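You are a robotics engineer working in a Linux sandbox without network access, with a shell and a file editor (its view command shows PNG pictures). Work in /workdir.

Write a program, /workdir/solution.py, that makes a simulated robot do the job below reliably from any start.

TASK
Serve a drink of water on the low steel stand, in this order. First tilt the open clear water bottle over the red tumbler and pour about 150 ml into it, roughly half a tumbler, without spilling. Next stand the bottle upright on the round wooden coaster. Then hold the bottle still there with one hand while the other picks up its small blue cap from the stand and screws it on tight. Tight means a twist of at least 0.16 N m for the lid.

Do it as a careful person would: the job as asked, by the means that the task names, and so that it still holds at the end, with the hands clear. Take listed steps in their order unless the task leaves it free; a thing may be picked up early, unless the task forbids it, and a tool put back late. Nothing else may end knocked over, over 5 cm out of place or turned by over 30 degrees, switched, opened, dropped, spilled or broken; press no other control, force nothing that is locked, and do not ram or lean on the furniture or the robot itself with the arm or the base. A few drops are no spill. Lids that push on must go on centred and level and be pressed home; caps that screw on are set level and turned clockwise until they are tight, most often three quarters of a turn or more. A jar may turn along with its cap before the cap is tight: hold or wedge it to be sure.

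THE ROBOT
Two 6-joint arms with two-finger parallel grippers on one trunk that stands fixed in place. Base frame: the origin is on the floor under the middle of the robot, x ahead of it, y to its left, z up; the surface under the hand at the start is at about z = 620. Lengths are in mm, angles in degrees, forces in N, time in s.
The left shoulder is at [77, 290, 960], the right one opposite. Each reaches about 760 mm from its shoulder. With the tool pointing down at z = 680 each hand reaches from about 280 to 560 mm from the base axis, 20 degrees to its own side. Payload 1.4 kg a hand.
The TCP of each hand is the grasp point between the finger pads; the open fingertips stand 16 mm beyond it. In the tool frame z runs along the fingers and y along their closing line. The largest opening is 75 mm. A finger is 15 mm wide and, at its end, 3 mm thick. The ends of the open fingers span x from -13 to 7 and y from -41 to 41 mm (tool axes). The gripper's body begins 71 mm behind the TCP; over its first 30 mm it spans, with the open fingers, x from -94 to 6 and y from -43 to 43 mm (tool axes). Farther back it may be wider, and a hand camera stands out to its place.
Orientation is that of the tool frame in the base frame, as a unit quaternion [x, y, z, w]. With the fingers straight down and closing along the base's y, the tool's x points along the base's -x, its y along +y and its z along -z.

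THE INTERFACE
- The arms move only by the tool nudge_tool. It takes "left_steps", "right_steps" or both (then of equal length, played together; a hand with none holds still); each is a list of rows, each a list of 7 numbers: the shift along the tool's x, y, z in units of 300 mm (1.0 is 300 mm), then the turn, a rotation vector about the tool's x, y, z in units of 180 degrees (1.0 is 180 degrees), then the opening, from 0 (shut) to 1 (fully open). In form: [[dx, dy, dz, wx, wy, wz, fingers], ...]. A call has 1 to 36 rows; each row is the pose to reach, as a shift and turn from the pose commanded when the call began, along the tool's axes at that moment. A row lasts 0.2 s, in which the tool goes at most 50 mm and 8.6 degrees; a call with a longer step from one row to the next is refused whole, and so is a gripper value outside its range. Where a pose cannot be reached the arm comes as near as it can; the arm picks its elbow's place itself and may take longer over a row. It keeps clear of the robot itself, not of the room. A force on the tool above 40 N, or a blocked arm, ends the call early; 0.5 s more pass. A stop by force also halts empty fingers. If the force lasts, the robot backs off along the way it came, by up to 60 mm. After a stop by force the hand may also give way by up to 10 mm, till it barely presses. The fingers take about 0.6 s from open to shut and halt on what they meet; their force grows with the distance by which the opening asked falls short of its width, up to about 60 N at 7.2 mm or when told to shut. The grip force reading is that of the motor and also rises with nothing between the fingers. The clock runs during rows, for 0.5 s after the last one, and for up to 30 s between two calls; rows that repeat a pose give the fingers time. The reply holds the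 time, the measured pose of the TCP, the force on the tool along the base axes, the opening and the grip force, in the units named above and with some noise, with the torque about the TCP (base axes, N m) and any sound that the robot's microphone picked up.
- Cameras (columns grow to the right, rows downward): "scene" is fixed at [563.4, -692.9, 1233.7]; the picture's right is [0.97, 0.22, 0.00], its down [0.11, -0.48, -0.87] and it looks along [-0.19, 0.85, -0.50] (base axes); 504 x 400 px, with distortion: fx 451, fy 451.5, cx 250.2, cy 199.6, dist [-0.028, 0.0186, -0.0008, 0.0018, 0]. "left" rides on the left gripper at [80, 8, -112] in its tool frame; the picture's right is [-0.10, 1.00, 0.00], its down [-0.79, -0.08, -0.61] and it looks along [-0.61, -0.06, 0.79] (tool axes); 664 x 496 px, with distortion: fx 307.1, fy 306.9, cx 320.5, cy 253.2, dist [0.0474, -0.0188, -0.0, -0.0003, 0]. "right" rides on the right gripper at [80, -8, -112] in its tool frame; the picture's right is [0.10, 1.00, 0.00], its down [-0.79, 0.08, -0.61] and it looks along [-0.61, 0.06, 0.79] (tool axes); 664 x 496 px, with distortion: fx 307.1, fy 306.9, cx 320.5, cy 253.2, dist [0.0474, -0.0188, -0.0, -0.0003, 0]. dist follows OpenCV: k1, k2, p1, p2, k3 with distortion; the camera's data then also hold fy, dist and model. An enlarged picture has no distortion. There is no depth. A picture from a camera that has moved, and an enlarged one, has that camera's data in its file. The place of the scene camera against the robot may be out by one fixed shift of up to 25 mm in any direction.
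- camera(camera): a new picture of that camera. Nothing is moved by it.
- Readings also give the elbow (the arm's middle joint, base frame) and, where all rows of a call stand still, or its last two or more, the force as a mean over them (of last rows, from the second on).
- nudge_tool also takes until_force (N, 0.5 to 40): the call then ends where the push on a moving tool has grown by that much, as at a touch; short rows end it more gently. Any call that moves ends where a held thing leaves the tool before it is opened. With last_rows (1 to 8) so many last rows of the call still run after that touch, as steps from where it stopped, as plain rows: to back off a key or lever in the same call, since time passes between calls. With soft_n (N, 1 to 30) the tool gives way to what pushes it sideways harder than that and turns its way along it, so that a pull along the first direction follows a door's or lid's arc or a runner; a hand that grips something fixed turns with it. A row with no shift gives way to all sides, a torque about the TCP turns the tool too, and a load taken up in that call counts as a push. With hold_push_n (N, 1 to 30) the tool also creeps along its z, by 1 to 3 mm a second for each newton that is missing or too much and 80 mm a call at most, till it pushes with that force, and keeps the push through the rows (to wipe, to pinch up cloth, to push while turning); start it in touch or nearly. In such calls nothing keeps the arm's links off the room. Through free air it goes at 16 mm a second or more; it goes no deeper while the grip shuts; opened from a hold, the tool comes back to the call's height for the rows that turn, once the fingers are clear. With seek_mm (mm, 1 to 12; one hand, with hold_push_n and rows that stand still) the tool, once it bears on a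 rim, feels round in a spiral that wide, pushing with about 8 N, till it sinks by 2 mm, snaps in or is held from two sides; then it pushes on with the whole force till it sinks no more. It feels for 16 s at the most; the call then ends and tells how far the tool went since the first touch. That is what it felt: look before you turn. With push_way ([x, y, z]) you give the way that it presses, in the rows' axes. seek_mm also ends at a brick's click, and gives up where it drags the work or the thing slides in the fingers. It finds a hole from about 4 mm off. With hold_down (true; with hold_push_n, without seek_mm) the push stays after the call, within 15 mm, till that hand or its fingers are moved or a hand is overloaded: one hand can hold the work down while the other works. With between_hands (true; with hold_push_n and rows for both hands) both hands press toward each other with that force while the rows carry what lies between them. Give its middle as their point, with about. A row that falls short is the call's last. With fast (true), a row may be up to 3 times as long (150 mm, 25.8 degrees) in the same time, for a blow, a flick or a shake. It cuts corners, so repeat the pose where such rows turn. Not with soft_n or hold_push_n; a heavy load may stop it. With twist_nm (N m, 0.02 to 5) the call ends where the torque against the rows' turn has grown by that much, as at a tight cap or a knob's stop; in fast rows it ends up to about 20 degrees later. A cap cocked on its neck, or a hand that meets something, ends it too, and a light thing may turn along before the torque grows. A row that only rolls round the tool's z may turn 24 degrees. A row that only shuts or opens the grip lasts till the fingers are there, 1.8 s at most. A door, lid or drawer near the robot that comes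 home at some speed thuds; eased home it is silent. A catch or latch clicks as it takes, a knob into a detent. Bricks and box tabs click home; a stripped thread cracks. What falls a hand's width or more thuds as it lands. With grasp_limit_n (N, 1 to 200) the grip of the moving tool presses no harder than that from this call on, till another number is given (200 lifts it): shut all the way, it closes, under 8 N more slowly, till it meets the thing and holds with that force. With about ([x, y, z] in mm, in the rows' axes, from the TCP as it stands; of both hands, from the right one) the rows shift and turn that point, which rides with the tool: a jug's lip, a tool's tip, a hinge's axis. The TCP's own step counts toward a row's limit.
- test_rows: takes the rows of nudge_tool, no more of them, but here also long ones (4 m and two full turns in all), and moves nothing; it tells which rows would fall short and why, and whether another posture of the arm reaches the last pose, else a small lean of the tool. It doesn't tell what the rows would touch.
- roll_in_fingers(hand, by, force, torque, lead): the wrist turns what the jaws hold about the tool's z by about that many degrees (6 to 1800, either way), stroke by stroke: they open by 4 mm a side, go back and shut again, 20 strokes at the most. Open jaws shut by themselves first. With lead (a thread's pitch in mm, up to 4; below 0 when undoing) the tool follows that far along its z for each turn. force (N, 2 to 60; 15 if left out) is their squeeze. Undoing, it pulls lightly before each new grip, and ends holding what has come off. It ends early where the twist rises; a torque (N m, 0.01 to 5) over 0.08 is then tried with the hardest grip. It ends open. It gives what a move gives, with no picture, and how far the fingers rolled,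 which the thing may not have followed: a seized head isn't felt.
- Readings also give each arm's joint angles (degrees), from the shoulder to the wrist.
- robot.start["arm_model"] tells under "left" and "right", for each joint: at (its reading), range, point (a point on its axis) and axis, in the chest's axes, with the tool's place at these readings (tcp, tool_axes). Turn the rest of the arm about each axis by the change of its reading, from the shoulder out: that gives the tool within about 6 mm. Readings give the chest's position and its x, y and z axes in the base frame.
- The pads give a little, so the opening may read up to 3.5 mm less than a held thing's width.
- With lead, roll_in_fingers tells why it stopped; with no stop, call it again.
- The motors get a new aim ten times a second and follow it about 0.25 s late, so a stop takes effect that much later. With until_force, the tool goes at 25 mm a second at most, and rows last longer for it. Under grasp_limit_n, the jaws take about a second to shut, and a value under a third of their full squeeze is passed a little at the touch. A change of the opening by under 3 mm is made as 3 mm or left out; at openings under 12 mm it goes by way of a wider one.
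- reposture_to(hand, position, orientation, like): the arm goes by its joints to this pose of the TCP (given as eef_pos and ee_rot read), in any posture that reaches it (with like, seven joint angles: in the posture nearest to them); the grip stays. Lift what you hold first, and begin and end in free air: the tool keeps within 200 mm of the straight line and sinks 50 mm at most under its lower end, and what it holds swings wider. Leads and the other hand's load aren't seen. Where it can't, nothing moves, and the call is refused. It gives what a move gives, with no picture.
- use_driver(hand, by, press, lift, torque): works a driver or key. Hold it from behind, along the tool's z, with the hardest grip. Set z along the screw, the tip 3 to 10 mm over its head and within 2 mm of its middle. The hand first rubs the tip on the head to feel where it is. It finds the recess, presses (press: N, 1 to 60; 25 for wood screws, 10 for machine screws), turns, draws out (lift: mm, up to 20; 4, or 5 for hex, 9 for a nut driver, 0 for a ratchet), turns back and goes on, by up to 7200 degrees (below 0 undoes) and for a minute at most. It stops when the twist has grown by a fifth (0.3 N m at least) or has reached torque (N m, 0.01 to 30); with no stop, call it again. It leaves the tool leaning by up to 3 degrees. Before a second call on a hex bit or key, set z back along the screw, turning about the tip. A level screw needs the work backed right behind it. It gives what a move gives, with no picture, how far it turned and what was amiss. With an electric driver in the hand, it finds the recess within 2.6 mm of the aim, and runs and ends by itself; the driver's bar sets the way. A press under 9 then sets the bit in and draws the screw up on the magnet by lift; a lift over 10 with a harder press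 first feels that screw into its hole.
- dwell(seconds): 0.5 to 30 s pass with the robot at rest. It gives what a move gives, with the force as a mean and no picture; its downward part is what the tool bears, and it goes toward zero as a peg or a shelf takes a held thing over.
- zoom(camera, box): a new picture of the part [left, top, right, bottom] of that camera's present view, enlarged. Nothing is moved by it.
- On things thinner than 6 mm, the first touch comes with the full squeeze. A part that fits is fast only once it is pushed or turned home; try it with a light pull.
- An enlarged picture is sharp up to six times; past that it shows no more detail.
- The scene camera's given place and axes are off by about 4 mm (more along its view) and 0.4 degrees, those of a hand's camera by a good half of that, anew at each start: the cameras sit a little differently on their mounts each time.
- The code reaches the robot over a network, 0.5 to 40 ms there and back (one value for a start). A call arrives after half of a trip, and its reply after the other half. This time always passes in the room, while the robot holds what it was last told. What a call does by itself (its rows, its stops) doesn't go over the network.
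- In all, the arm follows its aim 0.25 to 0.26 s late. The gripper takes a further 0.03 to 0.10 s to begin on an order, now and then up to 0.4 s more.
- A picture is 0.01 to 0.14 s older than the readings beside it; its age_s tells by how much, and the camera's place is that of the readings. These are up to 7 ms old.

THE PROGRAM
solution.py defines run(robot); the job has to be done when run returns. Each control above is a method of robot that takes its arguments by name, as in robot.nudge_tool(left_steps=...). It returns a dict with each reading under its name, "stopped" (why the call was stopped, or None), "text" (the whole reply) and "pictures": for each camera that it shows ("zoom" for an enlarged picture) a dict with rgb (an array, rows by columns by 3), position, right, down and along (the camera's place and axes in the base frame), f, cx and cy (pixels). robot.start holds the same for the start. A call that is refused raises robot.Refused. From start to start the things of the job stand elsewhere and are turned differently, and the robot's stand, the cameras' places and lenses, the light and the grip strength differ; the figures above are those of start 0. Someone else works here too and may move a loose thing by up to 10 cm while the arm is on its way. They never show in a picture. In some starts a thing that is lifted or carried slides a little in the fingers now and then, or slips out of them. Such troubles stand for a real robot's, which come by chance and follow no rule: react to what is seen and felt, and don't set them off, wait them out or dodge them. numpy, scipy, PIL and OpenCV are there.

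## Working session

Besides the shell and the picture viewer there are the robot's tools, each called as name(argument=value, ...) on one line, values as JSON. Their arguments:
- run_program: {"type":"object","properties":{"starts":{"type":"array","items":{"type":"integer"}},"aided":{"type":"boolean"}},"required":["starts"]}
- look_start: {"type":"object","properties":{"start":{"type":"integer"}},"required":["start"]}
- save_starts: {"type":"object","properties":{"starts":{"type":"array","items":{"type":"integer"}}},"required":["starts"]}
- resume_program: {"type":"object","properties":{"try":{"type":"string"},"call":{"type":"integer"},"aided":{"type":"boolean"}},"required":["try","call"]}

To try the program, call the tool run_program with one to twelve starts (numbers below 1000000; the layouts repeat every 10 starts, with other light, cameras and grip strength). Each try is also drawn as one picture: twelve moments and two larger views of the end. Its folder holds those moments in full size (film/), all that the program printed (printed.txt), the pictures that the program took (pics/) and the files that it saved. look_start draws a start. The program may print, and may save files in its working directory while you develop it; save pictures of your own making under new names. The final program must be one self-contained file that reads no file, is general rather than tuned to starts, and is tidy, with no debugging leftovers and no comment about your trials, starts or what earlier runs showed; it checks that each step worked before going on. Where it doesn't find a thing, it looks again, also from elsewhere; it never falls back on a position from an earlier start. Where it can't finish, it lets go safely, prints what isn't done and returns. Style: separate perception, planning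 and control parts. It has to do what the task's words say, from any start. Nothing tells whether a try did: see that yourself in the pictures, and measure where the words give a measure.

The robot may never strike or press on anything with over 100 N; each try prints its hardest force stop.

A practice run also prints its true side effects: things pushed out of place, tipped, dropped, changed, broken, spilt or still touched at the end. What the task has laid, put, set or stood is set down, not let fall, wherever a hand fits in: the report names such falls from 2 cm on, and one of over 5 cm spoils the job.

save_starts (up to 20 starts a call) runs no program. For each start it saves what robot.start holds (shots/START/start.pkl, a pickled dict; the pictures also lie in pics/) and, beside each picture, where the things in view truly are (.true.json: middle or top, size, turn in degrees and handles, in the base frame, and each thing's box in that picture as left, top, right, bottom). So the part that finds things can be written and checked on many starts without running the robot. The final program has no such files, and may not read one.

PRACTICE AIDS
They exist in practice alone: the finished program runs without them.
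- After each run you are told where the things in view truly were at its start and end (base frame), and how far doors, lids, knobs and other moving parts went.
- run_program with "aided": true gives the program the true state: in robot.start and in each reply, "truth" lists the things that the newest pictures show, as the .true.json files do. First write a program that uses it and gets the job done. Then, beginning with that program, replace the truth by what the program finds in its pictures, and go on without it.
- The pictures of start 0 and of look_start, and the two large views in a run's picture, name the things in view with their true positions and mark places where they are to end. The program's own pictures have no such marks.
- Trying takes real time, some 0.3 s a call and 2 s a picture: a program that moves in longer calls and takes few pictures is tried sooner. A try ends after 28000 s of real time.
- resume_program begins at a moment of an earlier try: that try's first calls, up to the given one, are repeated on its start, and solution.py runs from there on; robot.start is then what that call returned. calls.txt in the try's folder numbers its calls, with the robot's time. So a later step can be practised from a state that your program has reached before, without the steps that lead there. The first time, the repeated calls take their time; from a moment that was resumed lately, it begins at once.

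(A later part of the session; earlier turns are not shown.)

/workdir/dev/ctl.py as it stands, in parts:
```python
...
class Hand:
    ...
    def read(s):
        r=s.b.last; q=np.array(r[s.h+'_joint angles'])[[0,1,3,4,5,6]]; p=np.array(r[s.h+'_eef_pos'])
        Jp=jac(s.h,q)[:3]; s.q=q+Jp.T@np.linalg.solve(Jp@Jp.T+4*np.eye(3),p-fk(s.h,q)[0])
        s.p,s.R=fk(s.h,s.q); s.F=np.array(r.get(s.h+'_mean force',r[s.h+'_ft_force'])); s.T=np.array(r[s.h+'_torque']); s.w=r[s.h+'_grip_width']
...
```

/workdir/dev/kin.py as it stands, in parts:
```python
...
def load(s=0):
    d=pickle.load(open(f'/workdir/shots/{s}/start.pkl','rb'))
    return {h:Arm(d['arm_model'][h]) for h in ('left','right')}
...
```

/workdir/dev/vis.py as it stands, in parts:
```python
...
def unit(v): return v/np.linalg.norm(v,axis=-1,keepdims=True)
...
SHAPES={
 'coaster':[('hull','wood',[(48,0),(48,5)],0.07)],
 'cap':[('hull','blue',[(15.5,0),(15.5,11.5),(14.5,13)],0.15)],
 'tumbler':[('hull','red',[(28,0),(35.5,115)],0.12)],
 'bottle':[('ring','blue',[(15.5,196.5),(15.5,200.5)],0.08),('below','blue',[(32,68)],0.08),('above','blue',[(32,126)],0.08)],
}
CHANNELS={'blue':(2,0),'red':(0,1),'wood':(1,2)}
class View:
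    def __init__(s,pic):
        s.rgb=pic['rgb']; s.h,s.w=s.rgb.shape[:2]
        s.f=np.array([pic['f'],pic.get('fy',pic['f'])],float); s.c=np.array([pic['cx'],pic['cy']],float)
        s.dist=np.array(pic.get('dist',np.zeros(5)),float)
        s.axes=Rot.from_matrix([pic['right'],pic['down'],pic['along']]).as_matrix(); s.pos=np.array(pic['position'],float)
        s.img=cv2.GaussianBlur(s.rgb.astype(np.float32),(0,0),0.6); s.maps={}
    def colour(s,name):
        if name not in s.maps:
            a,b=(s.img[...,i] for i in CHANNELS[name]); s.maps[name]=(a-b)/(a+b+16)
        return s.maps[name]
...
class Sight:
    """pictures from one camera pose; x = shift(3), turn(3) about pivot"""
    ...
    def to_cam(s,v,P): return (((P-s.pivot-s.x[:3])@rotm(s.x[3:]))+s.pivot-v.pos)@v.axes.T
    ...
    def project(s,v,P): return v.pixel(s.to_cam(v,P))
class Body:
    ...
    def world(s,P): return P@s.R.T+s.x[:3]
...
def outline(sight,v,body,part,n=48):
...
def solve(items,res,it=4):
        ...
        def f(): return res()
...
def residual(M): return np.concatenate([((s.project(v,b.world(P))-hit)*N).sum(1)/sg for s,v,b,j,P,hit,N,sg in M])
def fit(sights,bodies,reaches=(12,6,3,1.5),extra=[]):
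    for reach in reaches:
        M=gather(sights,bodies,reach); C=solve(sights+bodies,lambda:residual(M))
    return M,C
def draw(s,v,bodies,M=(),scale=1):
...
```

run_program(starts=[10,1,2,3,5,7,8,9], aided=true)

```text
start 10: the program ran to its end; ended at 22 s after 42 calls; force stops 0; side effects: none; picture: runs/009_start10/film.png
truly, at the start (base frame, mm): water bottle middle [407.0, 92.0, 726.0], turned -17.0 degrees; tumbler middle [622.0, 100.0, 678.0], turned -149.0 degrees; coaster middle [440.0, -56.0, 622.0], turned -19.0 degrees; lid middle [500.0, -220.0, 626.0], turned 0.0 degrees
truly, at the end (base frame, mm): water bottle middle [407.0, 92.0, 726.0], turned -17.0 degrees; tumbler middle [622.0, 100.0, 678.0], turned -149.0 degrees; coaster middle [440.0, -56.0, 622.0], turned -19.0 degrees; lid middle [500.0, -220.0, 626.0], turned 0.0 degrees
 right [ 380. -200.  960.] errs [1.5] [-0.   0.1 -0. ] F [ 3.5 -0.7  1.6] [-0.04, 0.04, 0.02] bias [ 0.1  0.  -0.  -0.1  0.   0. ] t 3.5
 left [332.4 136.7 956.6] errs [4.8] [0.7 0.3 0.5] F [-1.4 -0.7  3.5] [0.06, 0.1, 0.03] bias [-0.   0.2 -0.2 -0.1 -0.3 -0. ] t 7.5
 left [325.3 141.  815. ] errs [8.0] [-0.6 -1.1  0.5] F [-1.6 -1.3  1.9] [0.11, 0.06, 0.02] bias [ 0.   0.4 -0.  -0.  -0.1 -0. ] t 11.0
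 left [380. 230. 960.] errs [0.6] [ 0.1  0.  -0.1] F [-0.7 -1.7 -2.3] [0.02, -0.05, 0.07] bias [-0.3  0.3 -0.1  0.1 -0.1  0. ] t 14.8
 right [465.6 -58.9 890.7] errs [0.8] [-0.3 -0.2 -0. ] F [ 1.4  0.3 -2.6] [0.04, 0.02, 0.05] bias [ 0.  -0.1 -0.2 -0.1 -0.  -0. ] t 18.3
 right [ 443.1 -230.3  748.9] errs [1.2] [ 0.1  0.1 -0.1] F [ 5.2  0.4 -3.8] [0.04, 0.07, -0.02] bias [ 0.1 -0.3 -0.1 -0.1 -0.  -0. ] t 22.0

start 1: the program ran to its end; ended at 18 s after 32 calls; force stops 0; side effects: none; picture: runs/009_start1/film.png
truly, at the start (base frame, mm): water bottle middle [665.0, 140.0, 726.0], turned 143.0 degrees; tumbler middle [604.0, 41.0, 678.0], turned -93.0 degrees; coaster middle [453.0, -114.0, 622.0], turned 15.0 degrees; lid middle [564.0, -120.0, 626.0], turned 0.0 degrees
truly, at the end (base frame, mm): water bottle middle [665.0, 140.0, 726.0], turned 143.0 degrees; tumbler middle [604.0, 41.0, 678.0], turned -93.0 degrees; coaster middle [453.0, -114.0, 622.0], turned 15.0 degrees; lid middle [564.0, -120.0, 626.0], turned 0.0 degrees
 right [ 380. -200.  960.] errs [0.9] [0.  0.  0.1] F [ 3.6  0.4 -0.6] [0.03, 0.09, 0.05] bias [ 0.1 -0.  -0.1  0.  -0.   0.1] t 3.5
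 left [580.9 162.2 956.6] errs [3.2] [-0.2 -0.  -0.3] F [ 4.2 -0.1 -0.1] [-0.01, -0.04, -0.04] bias [-0.1 -0.2  0.4 -0.3 -0.1  0.1] t 7.9
 left [380. 230. 960.] errs [1.2] [ 0.1  0.2 -0.1] F [-3.4  0.5 -1.6] [-0.04, -0.02, -0.02] bias [ 0.1 -0.1  0.3 -0.3  0.   0.1] t 11.4
 right [ 438.5 -108.4  890.7] errs [2.4] [-0.3 -0.  -0.1] F [ 1.5  1.  -2.8] [0.04, 0.03, 0.01] bias [ 0.  -0.1 -0.  -0.3 -0.   0.2] t 14.4
 right [ 509.5 -139.5  748.9] errs [2.7] [-0.4  0.4 -0.2] F [-4.6 -0.8  1.8] [0.06, -0.08, -0.09] bias [ 0.  -0.1  0.1 -0.4 -0.2  0.1] t 17.7

start 2: the program ran to its end; ended at 21 s after 40 calls; force stops 0; side effects: none; picture: runs/009_start2/film.png
truly, at the start (base frame, mm): water bottle middle [607.0, 301.0, 726.0], turned -9.0 degrees; tumbler middle [671.0, 116.0, 678.0], turned -64.0 degrees; coaster middle [502.0, 140.0, 622.0], turned 167.0 degrees; lid middle [550.0, -85.0, 626.0], turned 0.0 degrees
truly, at the end (base frame, mm): water bottle middle [607.0, 301.0, 726.0], turned -9.0 degrees; tumbler middle [671.0, 116.0, 678.0], turned -64.0 degrees; coaster middle [502.0, 140.0, 622.0], turned 167.0 degrees; lid middle [550.0, -85.0, 626.0], turned 0.0 degrees
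 right [ 380. -200.  960.] errs [1.2] [ 0.1 -0.3  0.2] F [4.3 1.  0.9] [0.0, 0.08, 0.01] bias [ 0.1  0.   0.3 -0.2  0.1  0. ] t 3.5
 left [520.  300.8 956.6] errs [2.2] [-0.1 -0.2  0.2] F [3.9 0.2 0.5] [0.01, 0.13, 0.02] bias [-0.  -0.1 -0.1 -0.2  0.1  0.1] t 7.1
 left [511.7 300.8 815. ] errs [2.5] [-0.2  0.1 -0.2] F [-1.6  0.5  2.2] [0.01, 0.06, -0.04] bias [-0.  -0.2 -0.1 -0.2  0.2  0.1] t 10.1
 left [380. 230. 960.] errs [2.7] [0.1 0.4 0. ] F [ 1.8 -0.7  2.5] [0.01, 0.06, 0.03] bias [ 0.1 -0.1  0.1 -0.2  0.1  0.2] t 14.1
 right [511.3 -39.6 890.7] errs [0.7] [ 0.2 -0.1  0.3] F [ 1.1  0.8 -1. ] [-0.01, 0.09, 0.02] bias [ 0.  -0.1  0.  -0.1  0.2  0. ] t 17.9
 right [ 497.  -108.2  748.9] errs [3.3] [-0.2  0.4  0.2] F [ 6.3  3.3 -3.9] [-0.04, 0.02, -0.01] bias [ 0.  -0.4  0.  -0.1  0.  -0.1] t 21.0

start 3: the program ran to its end; ended at 20 s after 40 calls; force stops 0; side effects: none; picture: runs/009_start3/film.png
truly, at the start (base frame, mm): water bottle middle [516.0, 154.0, 726.0], turned 179.0 degrees; tumbler middle [701.0, 43.0, 678.0], turned 167.0 degrees; coaster middle [422.0, -67.0, 622.0], turned -86.0 degrees; lid middle [609.0, -120.0, 626.0], turned 0.0 degrees
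truly, at the end (base frame, mm): water bottle middle [516.0, 154.0, 726.0], turned 179.0 degrees; tumbler middle [701.0, 43.0, 678.0], turned 167.0 degrees; coaster middle [422.0, -67.0, 622.0], turned -86.0 degrees; lid middle [609.0, -120.0, 626.0], turned 0.0 degrees
 right [ 380. -200.  960.] errs [0.9] [ 0.3 -0.1  0.2] F [-6.2 -1.3 -3.6] [0.0, -0.12, -0.09] bias [ 0.1  0.1 -0.3  0.1  0.1  0. ] t 3.5
 left [433.2 180.5 956.6] errs [3.1] [ 0.4  0.2 -0.1] F [-0.7  1.1  3. ] [-0.04, -0.01, 0.04] bias [ 0.   0.2 -0.3 -0.1 -0.1  0.1] t 7.2
 left [425.3 183.  815. ] errs [2.2] [-0.1 -0.3 -0. ] F [ 4.8 -0.8 -3.5] [0.0, 0.09, -0.02] bias [ 0.   0.1 -0.8  0.3  0.1 -0. ] t 10.2
 left [380. 230. 960.] errs [2.3] [-0.2 -0.1 -0.2] F [-0.5 -0.2  1.4] [0.03, 0.0, -0.03] bias [ 0.1  0.2 -0.1  0.2  0.1  0.1] t 13.8
 right [525.7 -94.7 890.7] errs [1.8] [-0.2  0.2  0.2] F [ 3.3  1.4 -0.4] [0.04, -0.06, -0.04] bias [ 0.1 -0.4 -0.1  0.1  0.1 -0. ] t 17.3
 right [ 554.  -138.   748.9] errs [4.6] [-0.3  0.5 -0.1] F [-4.5 -2.1  2.1] [-0.03, -0.07, -0.05] bias [ 0.2 -0.3 -0.2  0.1  0.  -0. ] t 20.3

start 5: the program ran to its end; ended at 21 s after 40 calls; force stops 0; side effects: none; picture: runs/009_start5/film.png
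truly, at the start (base frame, mm): water bottle middle [489.0, 311.0, 726.0], turned -123.0 degrees; tumbler middle [747.0, 146.0, 678.0], turned 66.0 degrees; coaster middle [490.0, 110.0, 622.0], turned -76.0 degrees
truly, at the end (base frame, mm): water bottle middle [489.0, 311.0, 726.0], turned -123.0 degrees; tumbler middle [747.0, 146.0, 678.0], turned 66.0 degrees; coaster middle [490.0, 110.0, 622.0], turned -76.0 degrees; lid middle [600.0, -4.0, 626.0], turned 0.0 degrees
 right [ 380. -200.  960.] errs [0.8] [-0.2 -0.1  0.1] F [2.9 1.1 2. ] [-0.08, 0.07, -0.08] bias [-0.2  0.   0.2 -0.4 -0.4 -0. ] t 3.5
 left [402.  308.8 956.6] errs [2.1] [-0.2  0.2 -0.4] F [-4.9  0.3 -0.4] [0.04, 0.03, 0.04] bias [ 0.1  0.1 -0.1 -0.1  0.  -0.1] t 7.0
 left [393.8 308.6 815. ] errs [4.2] [ 0.2 -0.4 -0.2] F [-0.6  1.3  3.6] [-0.04, 0.09, -0.08] bias [-0.   0.2  0.2 -0.6 -0.  -0.1] t 10.2
 left [380. 230. 960.] errs [0.6] [ 0.1 -0.3  0.2] F [ 0.2  0.2 -3. ] [-0.01, -0.04, -0.04] bias [-0.1  0.2 -0.   0.1 -0.1 -0.2] t 13.8
 right [583.9  -6.  890.7] errs [1.9] [0.1 0.3 0.1] F [0.  0.3 0.4] [0.0, -0.01, 0.05] bias [-0.2 -0.   0.1 -0.2 -0.  -0. ] t 18.3
 right [549.3 -31.8 748.9] errs [1.0] [-0.1  0.1 -0. ] F [-6.2 -4.1  1.5] [0.04, -0.08, 0.06] bias [-0.2 -0.  -0.  -0.1 -0.  -0. ] t 21.2

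start 7: the program ran to its end; ended at 23 s after 41 calls; force stops 0; side effects: none; picture: runs/009_start7/film.png
truly, at the start (base frame, mm): water bottle middle [554.0, 206.0, 726.0], turned -1.0 degrees; tumbler middle [731.0, 185.0, 678.0], turned 133.0 degrees; coaster middle [606.0, 47.0, 622.0], turned 55.0 degrees
truly, at the end (base frame, mm): water bottle middle [554.0, 206.0, 726.0], turned -1.0 degrees; tumbler middle [731.0, 185.0, 678.0], turned 133.0 degrees; coaster middle [606.0, 47.0, 622.0], turned 55.0 degrees; lid middle [550.0, -82.0, 626.0], turned 0.0 degrees
 right [ 380. -200.  960.] errs [2.7] [-0.1  0.3  0.2] F [-4.9 -2.2 -2.7] [0.05, -0.03, 0.02] bias [ 0.1  0.3 -0.6  0.1  0.  -0. ] t 3.5
 left [468.5 222.3 956.6] errs [0.9] [ 0.1 -0.3 -0. ] F [ 0.6 -0.1  1.8] [0.0, 0.06, 0.0] bias [ 0.   0.1 -0.  -0.1  0.1 -0. ] t 7.3
 left [460.4 223.8 815. ] errs [2.4] [-0.3 -0.4  0.3] F [ 2.8 -1.6 -3.3] [0.06, -0.04, 0.03] bias [-0.   0.1 -0.  -0.1  0.  -0.2] t 10.4
 left [380. 230. 960.] errs [1.3] [-0.1  0.1  0.3] F [-2.1 -1.3  0.6] [0.01, 0.03, 0.0] bias [ 0.   0.2 -0.2  0.   0.1 -0. ] t 14.1
 right [575.7  25.  890.7] errs [2.1] [0.1 0.1 0.1] F [-6.4 -2.7 -0.4] [0.05, -0.08, -0.05] bias [ 0.   0.3 -0.1 -0.   0.  -0.2] t 18.9
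 right [ 497.1 -105.5  748.9] errs [1.4] [-0.1  0.1 -0.1] F [-1.6 -0.5 -2.3] [0.05, -0.06, 0.05] bias [ 0.   0.2 -0.2  0.1  0.1  0. ] t 22.7

start 8: the program ran to its end; ended at 21 s after 39 calls; force stops 0; side effects: none; picture: runs/009_start8/film.png
truly, at the start (base frame, mm): water bottle middle [393.0, 237.0, 726.0], turned -14.0 degrees; tumbler middle [430.0, 133.0, 678.0], turned -18.0 degrees; coaster middle [383.0, -23.0, 622.0], turned 170.0 degrees; lid middle [443.0, -170.0, 626.0], turned 0.0 degrees
truly, at the end (base frame, mm): water bottle middle [393.0, 237.0, 726.0], turned -14.0 degrees; tumbler middle [430.0, 133.0, 678.0], turned -18.0 degrees; coaster middle [383.0, -23.0, 622.0], turned 170.0 degrees; lid middle [443.0, -170.0, 626.0], turned 0.0 degrees
 right [ 380. -200.  960.] errs [0.7] [ 0.1 -0.1 -0. ] F [3.1 2.8 1.1] [-0.06, 0.07, -0.02] bias [ 0.  -0.   0.3 -0.4 -0.2 -0.1] t 3.5
 left [307.5 253.2 956.6] errs [4.7] [0.4 0.9 0.3] F [-1.2 -0.1 -2.2] [-0.03, -0.04, -0.07] bias [-0.1 -0.3 -0.1  0.1  0.1 -0. ] t 7.3
 left [312.7 252.2 833.6] errs [18.2] [ 0.3  1.8 -0.3] F [0.1 0.  1.7] [0.03, 0.05, -0.01] bias [ -0.2   5.6   8.5 -17.5   0.4   0.1] t 10.0
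 left [380. 230. 960.] errs [20.7] [ 0.  -0.1 -0.4] F [ 3.6 -2.1  1. ] [0.06, 0.05, 0.07] bias [-0.7 -3.5 10.4 -9.8  0.2  0.2] t 13.3
 right [316.8 -59.1 890.7] errs [1.5] [-0.1 -0.1  0. ] F [-1.7 -1.1  1.2] [0.01, 0.03, -0.04] bias [-0.   0.1  0.2 -0.5 -0.  -0.1] t 16.7
 right [ 388.2 -188.6  748.9] errs [1.1] [-0.   0.3  0.2] F [-2.5 -0.8  0.9] [-0.03, 0.07, -0.09] bias [-0.2 -0.   0.2 -0.8 -0.1 -0.2] t 20.4

start 9: the program ran to its end; ended at 22 s after 40 calls; force stops 0; side effects: none; picture: runs/009_start9/film.png
truly, at the start (base frame, mm): water bottle middle [564.0, 117.0, 726.0], turned -1.0 degrees; tumbler middle [650.0, 216.0, 678.0], turned -44.0 degrees; coaster middle [442.0, -10.0, 622.0], turned 31.0 degrees
truly, at the end (base frame, mm): water bottle middle [564.0, 117.0, 726.0], turned -1.0 degrees; tumbler middle [650.0, 216.0, 678.0], turned -44.0 degrees; coaster middle [442.0, -10.0, 622.0], turned 31.0 degrees; lid middle [550.0, -105.0, 626.0], turned 0.0 degrees
 right [ 380. -200.  960.] errs [1.2] [-0.1 -0.  -0.2] F [-4.3  0.1 -1.6] [0.03, -0.09, -0.05] bias [-0.1  0.1 -0.1  0.1 -0.2  0. ] t 3.5
 left [482.2 146.7 956.6] errs [1.2] [ 0.  -0.3 -0.2] F [-4.2  1.4 -1. ] [0.0, 0.05, 0.04] bias [ 0.2  0.1 -0.2 -0.1  0.1  0.2] t 7.1
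 left [474.5 149.5 815. ] errs [1.0] [ 0.  -0.3  0.1] F [ 1.8 -1.9 -0.3] [0.11, 0.1, 0.03] bias [-0.  -0.  -0.1 -0.2 -0.2  0.1] t 10.1
 left [380. 230. 960.] errs [1.5] [-0.   0.2  0.3] F [-1.8 -0.8 -0.5] [0.03, -0.05, 0.08] bias [-0.1  0.1 -0.3  0.3 -0.2 -0.2] t 13.9
 right [510.2  42.3 890.7] errs [0.7] [-0.2 -0.3  0.2] F [ 2.3  1.7 -0.5] [0.03, 0.05, 0.01] bias [-0.   0.  -0.   0.2 -0.   0.1] t 18.2
 right [ 496.2 -126.4  748.9] errs [2.7] [ 0.2 -0.1 -0.1] F [-5.  -1.9  2.5] [-0.02, 0.03, -0.02] bias [-0.  -0.   0.1 -0.1  0.1  0.1] t 21.9
```

```bash
df -h /workdir | tail -1; du -sh /workdir/runs
```

```text
/dev/vda        252G  1.8G   80G   3% /
378M	/workdir/runs
```

```bash
cd /workdir/dev; cat >> vis.py <<'EOF'
MEMBER={'blue':(0.06,0.16),'red':(0.08,0.15),'wood':(0.10,0.12)}
def member(v,name):
    key='m'+name
    if key not in v.maps:
        m=v.colour(name)
        if name=='red': m=m-np.maximum(v.colour('wood'),0)
        m=m-np.median(m[::8,::8]).clip(-.08,.08)
        v.maps[key]=np.pad(np.clip((m-MEMBER[name][0])/MEMBER[name][1],0,1),200)
    return v.maps[key]
def response(s,v,body,part,win):
    P,uv,N=outline(s,v,body,part,32); px=v.f[0]/max(50,s.to_cam(v,body.world(P.mean(0)))[2])
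    din=px*(0.15*part[2][0][0] if part[0]=='hull' else 1.2); dout=max(2,din)+(px*2.5 if part[0]!='hull' else 0)
    m=member(v,part[1]); out=np.zeros((2*win+1,2*win+1),np.float32)
    def patch(p):
        x,y=np.rint(p).astype(int)+200-win
        return m[y:y+2*win+1,x:x+2*win+1] if 0<=x<m.shape[1]-2*win-1 and 0<=y<m.shape[0]-2*win-1 else np.float32(0)
    for p,n in zip(uv,N): out+=patch(p-din*n)*(1-patch(p+dout*n))
    return out/len(uv),P,uv,px
def match(s,v,body,win,slack=5):
    R=[response(s,v,body,part,win) for part in SHAPES[body.name]]
    k=int(np.ceil(slack*R[0][3])) if len(R)>1 else 0; K=np.ones((2*k+1,2*k+1),np.uint8)
    tot=sum(cv2.dilate(r[0],K)+0.1*r[0] for r in R)/len(R)/1.1
    y,x=np.unravel_index(np.argmax(tot),tot.shape); marks=[]
    for r,P,uv,px in R:
        y0,x0=max(0,y-k),max(0,x-k); sub=r[y0:y+k+1,x0:x+k+1]; dy,dx=np.unravel_index(np.argmax(sub),sub.shape)
        if sub.max()>0.2: marks.append((s,v,body,P[::4],uv[::4]+[x0+dx-win,y0+dy-win],1+3*px))
    return tot.max(),marks
def mark_res(marks): return np.concatenate([((s.project(v,b.world(P))-uv)/sg).ravel() for s,v,b,P,uv,sg in marks])
EOF
sed -i "s/s.c=np.array(\[pic\['cx'\],pic\['cy'\]\],float)/s.c=np.array([pic['cx'],pic['cy']],float)-0.5/; s/(32,68)/(32,61)/; s/(32,126)/(32,113)/" vis.py
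cat > cal2.py <<'EOF'
from vis import *; from util import *; import pickle,glob,vis
np.set_printoptions(precision=1,suppress=True,linewidth=200)
NM={'water bottle':'bottle','tumbler':'tumbler','coaster':'coaster','lid':'cap'}
ALL=[]
for d in sorted(glob.glob('/workdir/runs/009_*')):
    T,log=pickle.load(open(d+'/data.pkl','rb'))
    for k,e in enumerate(log):
        B=[Body(NM[n],[*c[:2],620],sig=(.3,.3,.1,.001,.001)) for n,c in T.items()]
        s=Sight([View(p) for p in e['pics']],e['p'],sig=(10,10,10,.06,.06,.06)); v=s.views[0]
        for win in (45,20):
            ms=[match(s,v,b,win) for b in B]; marks=[m for sc,mm in ms if sc>0.25 for m in mm]
            if not marks: break
            x=s.x.copy(); solve([s],lambda:mark_res(marks)/10); solve([s],lambda:mark_res(marks))
        M,C=fit([s],B,(6,3,1.5)); r=residual(M)
        print(d[-7:],k,e['hand'],np.array([m[0] for m in ms])*100,'t',s.x[:3],'r',np.degrees(s.x[3:]),'rms %.1f'%np.median(abs(r)),'sd',np.degrees(np.sqrt(np.diag(C))[3:6]).round(2).tolist())
        for v in s.views: v.maps={}; v.img=None
        ALL.append((d,k,s.x.copy()))
pickle.dump(ALL,open('cal2.pkl','wb'))
EOF
time python3 cal2.py
```

```text
_start1 0 right [25.7 66.3 41.3 99.2] t [-2.6  3.7  7. ] r [-0.9  1.3 -1.8] rms 0.5 sd [0.15, 0.16, 0.11]Traceback (most recent call last):
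  File "/workdir/dev/cal2.py", line 14, in <module>
    M,C=fit([s],B,(6,3,1.5)); r=residual(M)
        ~~~^^^^^^^^^^^^^^^^^
  File "/workdir/dev/vis.py", line 100, in fit
    M=gather(sights,bodies,reach); C=solve(sights+bodies,lambda:residual(M))
                                     ~~~~~^^^^^^^^^^^^^^^^^^^^^^^^^^^^^^^^^^
  File "/workdir/dev/vis.py", line 74, in solve
    r=f(); cols=[]
  File "/workdir/dev/vis.py", line 73, in f
    def f(): return res()
                    ~~~^^
  File "/workdir/dev/vis.py", line 100, in <lambda>
    M=gather(sights,bodies,reach); C=solve(sights+bodies,lambda:residual(M))
                                                                ~~~~~~~~^^^
  File "/workdir/dev/vis.py", line 97, in residual
    def residual(M): return np.concatenate([((s.project(v,b.world(P))-hit)*N).sum(1)/sg for s,v,b,j,P,hit,N,sg in M])
                            ~~~~~~~~~~~~~~^^^^^^^^^^^^^^^^^^^^^^^^^^^^^^^^^^^^^^^^^^^^^^^^^^^^^^^^^^^^^^^^^^^^^^^^^^^
ValueError: need at least one array to concatenate

real	0m0.946s
user	0m0.991s
sys	0m0.107s
```

```bash
cd /workdir/dev; cat > sheet.py <<'EOF'
import numpy as np, cv2
from PIL import Image
def sheet(ims,cols,w,out='/tmp/m.png'):
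    h=int(w*.75); W=np.zeros((h*((len(ims)+cols-1)//cols),w*cols,3),np.uint8)
    for i,im in enumerate(ims):
        k=min(w/im.shape[1],h/im.shape[0]); im=cv2.resize(im,(int(im.shape[1]*k),int(im.shape[0]*k)),interpolation=cv2.INTER_AREA if k<1 else cv2.INTER_CUBIC)
        if im.ndim==2: im=np.dstack([im]*3)
        W[(i//cols)*h:(i//cols)*h+im.shape[0],(i%cols)*w:(i%cols)*w+im.shape[1]]=im
    Image.fromarray(W).save(out)
EOF
python3 - <<'EOF'
from vis import *; from sheet import *; import pickle
ims=[]
for d in ('009_start1','009_start7'):
  T,log=pickle.load(open(f'/workdir/runs/{d}/data.pkl','rb'))
  for e in log[:6]: ims.append(e['pics'][0]['rgb'])
v=View(log[0]['pics'][0]); ims.append((member(v,'blue')[200:-200,200:-200]*255).astype(np.uint8))
sheet(ims,4,480)
EOF
```

```text
(no output)
```

View /tmp/m.png

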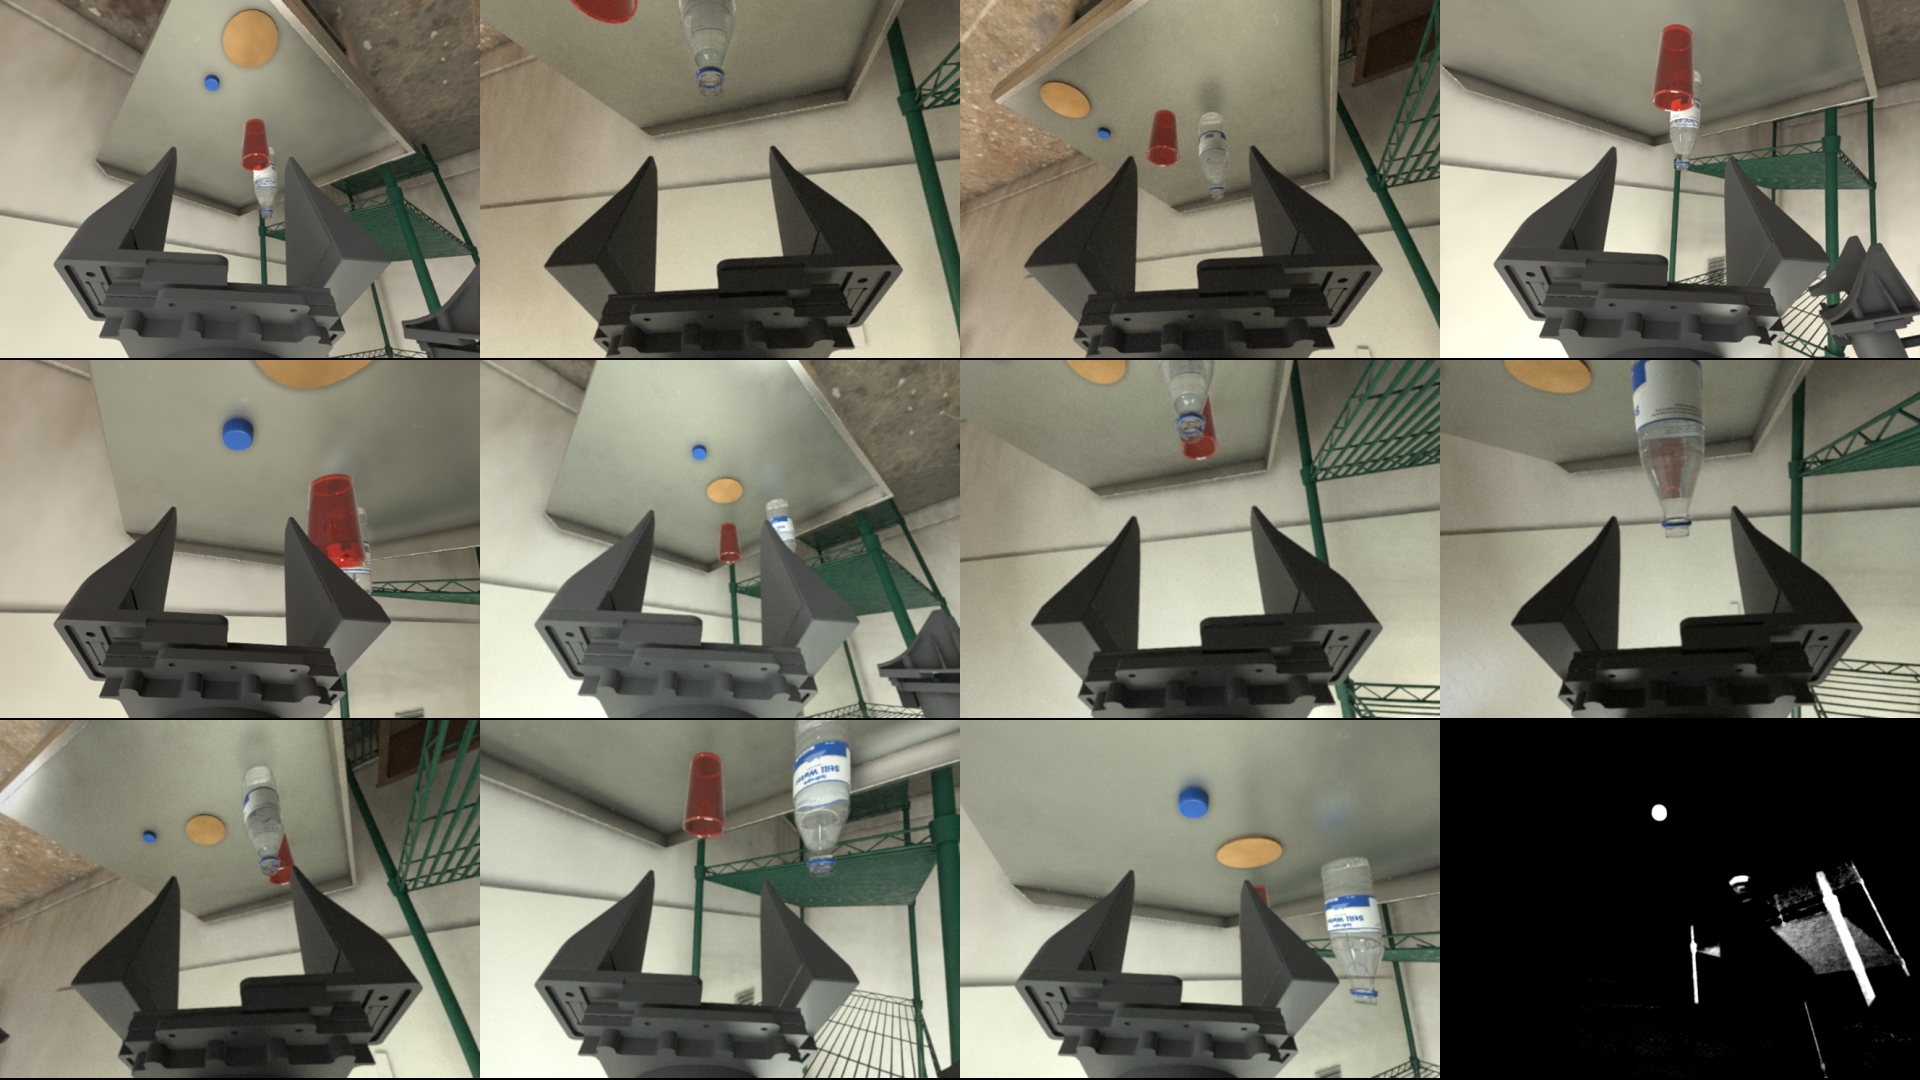

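```bash
cd /workdir/dev; sed -i "s/'blue':(2,0)/'blue':(2,1)/; s/'blue':(0.06,0.16)/'blue':(0.035,0.09)/; s/\],0.15)\]/],0.1)]/; s/\],0.08)/],0.05)/g" vis.py
python3 - <<'EOF'
s=open('cal2.py').read()
s=s.replace("        M,C=fit","        if len(marks)<2: continue\n        M,C=fit")
open('cal2.py','w').write(s)
EOF
time python3 cal2.py
```

```text
_start1 0 right [32.5 66.2 41.3 99.7] t [-2.9  0.5  6.1] r [-0.5  1.2 -1.5] rms 0.8 sd [0.17, 0.19, 0.12]
_start1 2 left [ 34.3  66.8  38.3 100. ] t [-3.7  2.6 -5.2] r [-0.5  1.3  2.2] rms 0.4 sd [0.08, 0.18, 0.12]
_start1 3 right [40.5 68.7  0.   0. ] t [ 0.5 -7.6 -5.7] r [0.6 1.  0. ] rms 0.4 sd [0.21, 0.21, 0.29]
_start1 4 right [14.5 61.7 10.2 98. ] t [-1.9 -3.1  2.7] r [ 0.3  1.6 -1. ] rms 0.4 sd [0.21, 0.53, 0.29]
start10 0 right [70.3 62.3 46.  89.5] t [2.8 1.2 0.2] r [ 0.4 -0.6  0.5] rms 0.5 sd [0.15, 0.09, 0.1]
start10 1 left [ 26.4  66.4  54.6 100. ] t [-6.8  5.8 -1.1] r [-0.3  1.1 -0.5] rms 0.6 sd [0.06, 0.08, 0.08]
start10 2 left [76.4 83.2 64.8 99.9] t [-5.3  4.8 -5.3] r [ 0.1  0.8 -1.2] rms 0.6 sd [0.04, 0.06, 0.08]
start10 3 left [38.9 66.1 27.1 98.8] t [-5.7  3.   2. ] r [-1.3  0.9 -0.3] rms 0.5 sd [0.05, 0.08, 0.07]
start10 4 right [51.6 67.2  0.   0. ] t [ 0.   3.  -1.7] r [ 0.1 -0.6 -0. ] rms 0.4 sd [0.31, 0.09, 0.21]
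start10 5 right [ 0.  77.1 35.4 95.2] t [ 1.4 -2.4  3.4] r [ 0.3 -0.5  0.9] rms 0.4 sd [0.13, 0.16, 0.14]
_start2 0 right [38.5 65.2 46.  99.2] t [-8.1  2.4  0.9] r [-0.9  0.3 -1.5] rms 0.4 sd [0.17, 0.2, 0.13]
_start2 1 left [28.4 47.   0.   0. ] t [-4.8  2.7 -4.9] r [ 0.8 -0.3 -0.4] rms 0.4 sd [0.25, 0.8, 0.69]
_start2 2 left [80.4 77.7  0.   0. ] t [3.3 0.5 4.2] r [-1.1  5.   2.5] rms 0.9 sd [0.12, 0.24, 0.22]
_start2 3 left [ 52.2  65.6  46.  100. ] t [-9.7  1.5 -1.5] r [ 1.5 -1.2 -0.7] rms 0.6 sd [0.08, 0.16, 0.09]
_start2 4 right [66.3 72.1 20.9  0. ] t [-0.9 -0.3 -4.1] r [-1.   1.4 -0.2] rms 0.5 sd [0.22, 0.21, 0.25]
_start2 5 right [74.8 42.3 46.5 89.3] t [-4.9 -1.3 -3.4] r [-0.9  0.6 -0.9] rms 0.4 sd [0.09, 0.13, 0.14]
_start3 0 right [31.3 63.4 45.  99.8] t [ 2.3 -8.1  0.4] r [-1.7  4.5 -0.9] rms 0.6 sd [0.21, 0.16, 0.14]
_start3 1 left [ 28.1  55.9   0.  100. ] t [-0.3  1.4  0.5] r [ 1.  -0.4 -3.9] rms 0.6 sd [0.08, 0.1, 0.12]
_start3 2 left [84.5  9.9  8.8 97. ] t [3.8 3.9 5.9] r [ 0.9  2.9 -1.8] rms 0.8 sd [0.13, 0.29, 0.16]
_start3 3 left [ 53.4  38.9  56.2 100. ] t [-1.4  2.3  2.2] r [-0.2 -0.8 -3.9] rms 0.4 sd [0.06, 0.07, 0.08]
_start3 4 right [65.8 70.1  0.   0. ] t [ 1.6 -3.3 -8.7] r [-3.1  4.4 -1.6] rms 0.8 sd [0.31, 0.14, 0.25]
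_start3 5 right [ 0.  43.3  0.  91.8] t [-4.6 -6.4 -7.3] r [-2.6  2.2 -1. ] rms 0.4 sd [0.44, 0.78, 0.32]
_start5 0 right [59.8 65.  36.6 99.9] t [-6.  -7.4 -2.2] r [-2.2  3.3 -1.5] rms 0.5 sd [0.2, 0.12, 0.16]
_start5 1 left [29.1 75.4  0.  74.3] t [-6.6  0.8  8.3] r [-2.8 -2.8  0.7] rms 0.4 sd [0.09, 0.09, 0.14]
_start5 2 left [51.5 83.6  0.  63.3] t [-2.9  0.4  8.7] r [-2.2 -2.9 -1.2] rms 0.6 sd [0.08, 0.08, 0.11]
_start5 3 left [ 35.   67.1  44.8 100. ] t [-6.9 -1.7  5.2] r [-3.1 -2.3  1.2] rms 0.6 sd [0.09, 0.08, 0.1]
_start5 4 right [72.1 65.   0.   0. ] t [ 2.8 -6.  -6.2] r [-3.5  4.  -1.3] rms 0.5 sd [0.33, 0.13, 0.25]
_start5 5 right [ 8.3 82.4 30.2 92.7] t [ -2.2 -10.9  -5.1] r [-2.6  3.2 -2.1] rms 0.4 sd [0.2, 0.12, 0.21]
_start7 0 right [30.3 59.5 40.  99.6] t [-10.9  -0.7   2.6] r [1.  1.8 0.1] rms 0.5 sd [0.22, 0.15, 0.15]
_start7 1 left [29.  44.8 18.7  4.6] t [-1.9 -1.1  3.1] r [-0.9 -0.4  1.4] rms 0.4 sd [0.15, 0.12, 0.18]
_start7 2 left [59.1  2.7 29.3  0. ] t [ 5.2 -6.1  5. ] r [-1.6  1.9  2.9] rms 1.0 sd [0.17, 0.43, 0.59]
_start7 3 left [45.3 37.6 43.4 99.4] t [-3.6 -2.   1.9] r [-0.3 -0.8  1. ] rms 0.5 sd [0.07, 0.08, 0.1]
_start7 4 right [66.8 60.5  0.   0. ] t [-0.7 -3.  -4.8] r [-2.1  2.7  2.7] rms 0.7 sd [0.39, 0.1, 0.25]
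_start7 5 right [67.2 18.4 44.1 91.6] t [-10.7  -6.6  -2.9] r [-0.   2.3  1.1] rms 0.4 sd [0.14, 0.16, 0.17]
_start8 0 right [54.4 60.5 42.8 98.7] t [ 0.8  3.8 -3. ] r [-4.3  2.6  1.8] rms 0.7 sd [0.2, 0.16, 0.12]
_start8 1 left [28.9 49.2 28.9 99.8] t [ 0.3  0.4 -0.5] r [ 4.7 -1.1 -3.3] rms 0.4 sd [0.07, 0.21, 0.15]
_start8 2 left [54.2 73.4 36.4 64.4] t [ 6.9  0.6 -2.2] r [ 4.8 -1.  -3. ] rms 0.7 sd [0.06, 0.2, 0.11]
_start8 3 left [20.4 47.9 44.9 98.8] t [ 0.5 -0.4  2.6] r [ 4.3 -1.  -4.1] rms 0.7 sd [0.09, 0.21, 0.12]
_start8 4 right [63.6 67.7  0.   0. ] t [ 14.4  -5.2 -13. ] r [-4.8  0.7  2.1] rms 0.4 sd [0.32, 0.21, 0.42]
_start8 5 right [ 0.  64.6 33.5 91.9] t [ 2.7 -1.8 -8.2] r [-4.4  2.6  0.8] rms 0.3 sd [0.13, 0.33, 0.19]
_start9 0 right [ 46.   17.8  47.2 100. ] t [1.5 4.3 4.6] r [-3.1 -4.   3.6] rms 0.6 sd [0.12, 0.12, 0.11]
_start9 1 left [28.8 39.5  0.  97. ] t [ 0.1  4.  -6.1] r [ 0.9  0.3 -1.8] rms 0.4 sd [0.09, 0.18, 0.17]
_start9 2 left [81.5 57.8  0.  88.8] t [-1.   2.3 -5.3] r [ 1.5  0.7 -1.1] rms 0.7 sd [0.08, 0.52, 0.28]
_start9 3 left [ 49.3  70.8  43.  100. ] t [-3.8  2.  -2.6] r [ 0.   0.  -1.8] rms 0.4 sd [0.07, 0.12, 0.1]
_start9 4 right [37.3 16.8  0.   0. ] t [ 1.9 11.   3.4] r [-2.6 -4.9  0.9] rms 0.4 sd [0.14, 0.14, 0.25]
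_start9 5 right [54.1 18.  20.3 88.2] t [0.3 5.2 8.7] r [-3.5 -3.6  2.6] rms 0.3 sd [0.19, 0.31, 0.28]
real	0m12.574s
user	0m12.390s
sys	0m0.357s
```

```bash
cd /workdir/dev; sed -i "s/'wood':(0.10,0.12)/'wood':(0.06,0.08)/" vis.py; cat > cal3.py <<'EOF'
from vis import *; from util import *; from sheet import *; import pickle,glob,vis,sys
np.set_printoptions(precision=2,suppress=True,linewidth=200)
NM={'water bottle':'bottle','tumbler':'tumbler','coaster':'coaster','lid':'cap'}
ALL=pickle.load(open('cal2.pkl','rb'))
keys=[(n,j,k,w) for n in SHAPES for j,p in enumerate(SHAPES[n]) for k in ((0,-1) if len(p[2])>1 else (0,)) for w in 'rz']
for rnd in range(int(sys.argv[1])):
    Hs=np.zeros((len(keys),)*2); gs=np.zeros(len(keys)); ims=[]; meds=[]
    for i,(d,k,x) in enumerate(ALL):
        T,log=pickle.load(open(d+'/data.pkl','rb')); e=log[k]
        B=[Body(NM[n],[*c[:2],620],sig=(.3,.3,.1,.001,.001)) for n,c in T.items()]
        s=Sight([View(p) for p in e['pics']],e['p'],sig=(10,10,10,.06,.06,.06)); s.x=x
        M,C=fit([s],B,(4,2,1.5)); r=residual(M); cols=[]; meds.append(np.median(abs(r)))
        for o in [s]+B:
            for a in range(len(o.x)):
                h=1e-3*min(o.sig[a],1); o.x[a]+=h; cols.append((residual(M)-r)/h); o.x[a]-=h
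        A=np.array(cols).T; G=[]
        for n,j,kk,w in keys:
            M2=[]
            for (s_,v,b,jj,P,hit,N,sg) in M:
                if b.name==n and jj==j:
                    rings=SHAPES[n][j][2]; t=(P[:,2]-rings[0][1])/(rings[-1][1]-rings[0][1]) if len(rings)>1 else 0*P[:,2]; t=t if kk else 1-t
                    P=P+0.01*t[:,None]*(unit(P*[1,1,0]) if w=='r' else np.array([0,0,1.]))
                M2.append((s_,v,b,jj,P,hit,N,sg))
            G.append((residual(M2)-r)/0.01)
        G=np.array(G).T; w=0.3/(1+r**2); sig=np.concatenate([o.sig for o in [s]+B]); Hi=np.linalg.inv(A.T@(A*w[:,None])+np.diag(1/sig**2)); X=G.T@(A*w[:,None])
        Hs+=G.T@(G*w[:,None])-X@Hi@X.T; gs+=G.T@(w*r)
        if i in(4,6,9,24): ims+=[draw(s,v,B,M) for v in s.views[1:]]
    prior=np.array([1e6 if (n,w,kk) in[('coaster','z',0),('cap','z',0)] else 1 for n,j,kk,w in keys])
    dg=-np.linalg.solve(Hs+np.diag(prior),gs)
    for (n,j,kk,w),dv in zip(keys,dg):
        rings=SHAPES[n][j][2]
        for a in ([kk] if not(n=='cap' and kk) else [1,2]):
            rr=list(rings[a]); rr['rz'.index(w)]=round(float(rr['rz'.index(w)]+dv),2); rings[a]=tuple(rr)
    print(np.mean(meds),{n:[p[2] for p in SHAPES[n]] for n in SHAPES})
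print(np.array(meds)); sheet(ims[:12],4,500)
EOF
time python3 cal3.py 4
```

```text
0.5031892607645749 {'coaster': [[(47.72, 0.0), (47.76, 4.53)]], 'cap': [[(15.5, 0.0), (15.27, 11.18), (14.27, 12.68)]], 'tumbler': [[(27.93, -0.42), (35.45, 114.63)]], 'bottle': [[(15.47, 196.44), (15.69, 200.12)], [(32.28, 61.55)], [(31.88, 112.22)]]}
0.4342984709241918 {'coaster': [[(47.58, 0.0), (47.67, 4.32)]], 'cap': [[(15.5, -0.0), (15.22, 11.08), (14.22, 12.58)]], 'tumbler': [[(27.88, -0.71), (35.38, 114.41)]], 'bottle': [[(15.47, 196.35), (15.79, 199.8)], [(32.4, 61.73)], [(31.95, 111.5)]]}
0.4306101258056866 {'coaster': [[(47.52, 0.0), (47.65, 4.25)]], 'cap': [[(15.51, -0.0), (15.22, 11.03), (14.22, 12.53)]], 'tumbler': [[(27.84, -0.75), (35.39, 114.46)]], 'bottle': [[(15.48, 196.56), (15.82, 199.88)], [(32.45, 62.02)], [(32.09, 111.23)]]}
0.39828559208843517 {'coaster': [[(47.5, 0.0), (47.66, 4.2)]], 'cap': [[(15.51, -0.0), (15.23, 11.01), (14.23, 12.51)]], 'tumbler': [[(27.8, -0.78), (35.42, 114.48)]], 'bottle': [[(15.5, 196.69), (15.84, 199.93)], [(32.45, 62.14)], [(32.19, 111.16)]]}
[0.3  0.33 0.42 0.32 0.31 0.49 0.56 0.28 0.51 0.29 0.32 0.54 0.75 0.39 0.32 0.35 0.39 0.35 0.5  0.31 0.44 0.43 0.25 0.39 0.51 0.3  0.41 0.25 0.26 0.39 0.89 0.34 0.38 0.33 0.42 0.39 0.64 0.52 0.26
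 0.37 0.29 0.36 0.49 0.37 0.34 0.24]
real	0m50.554s
user	0m49.644s
sys	0m1.058s
```

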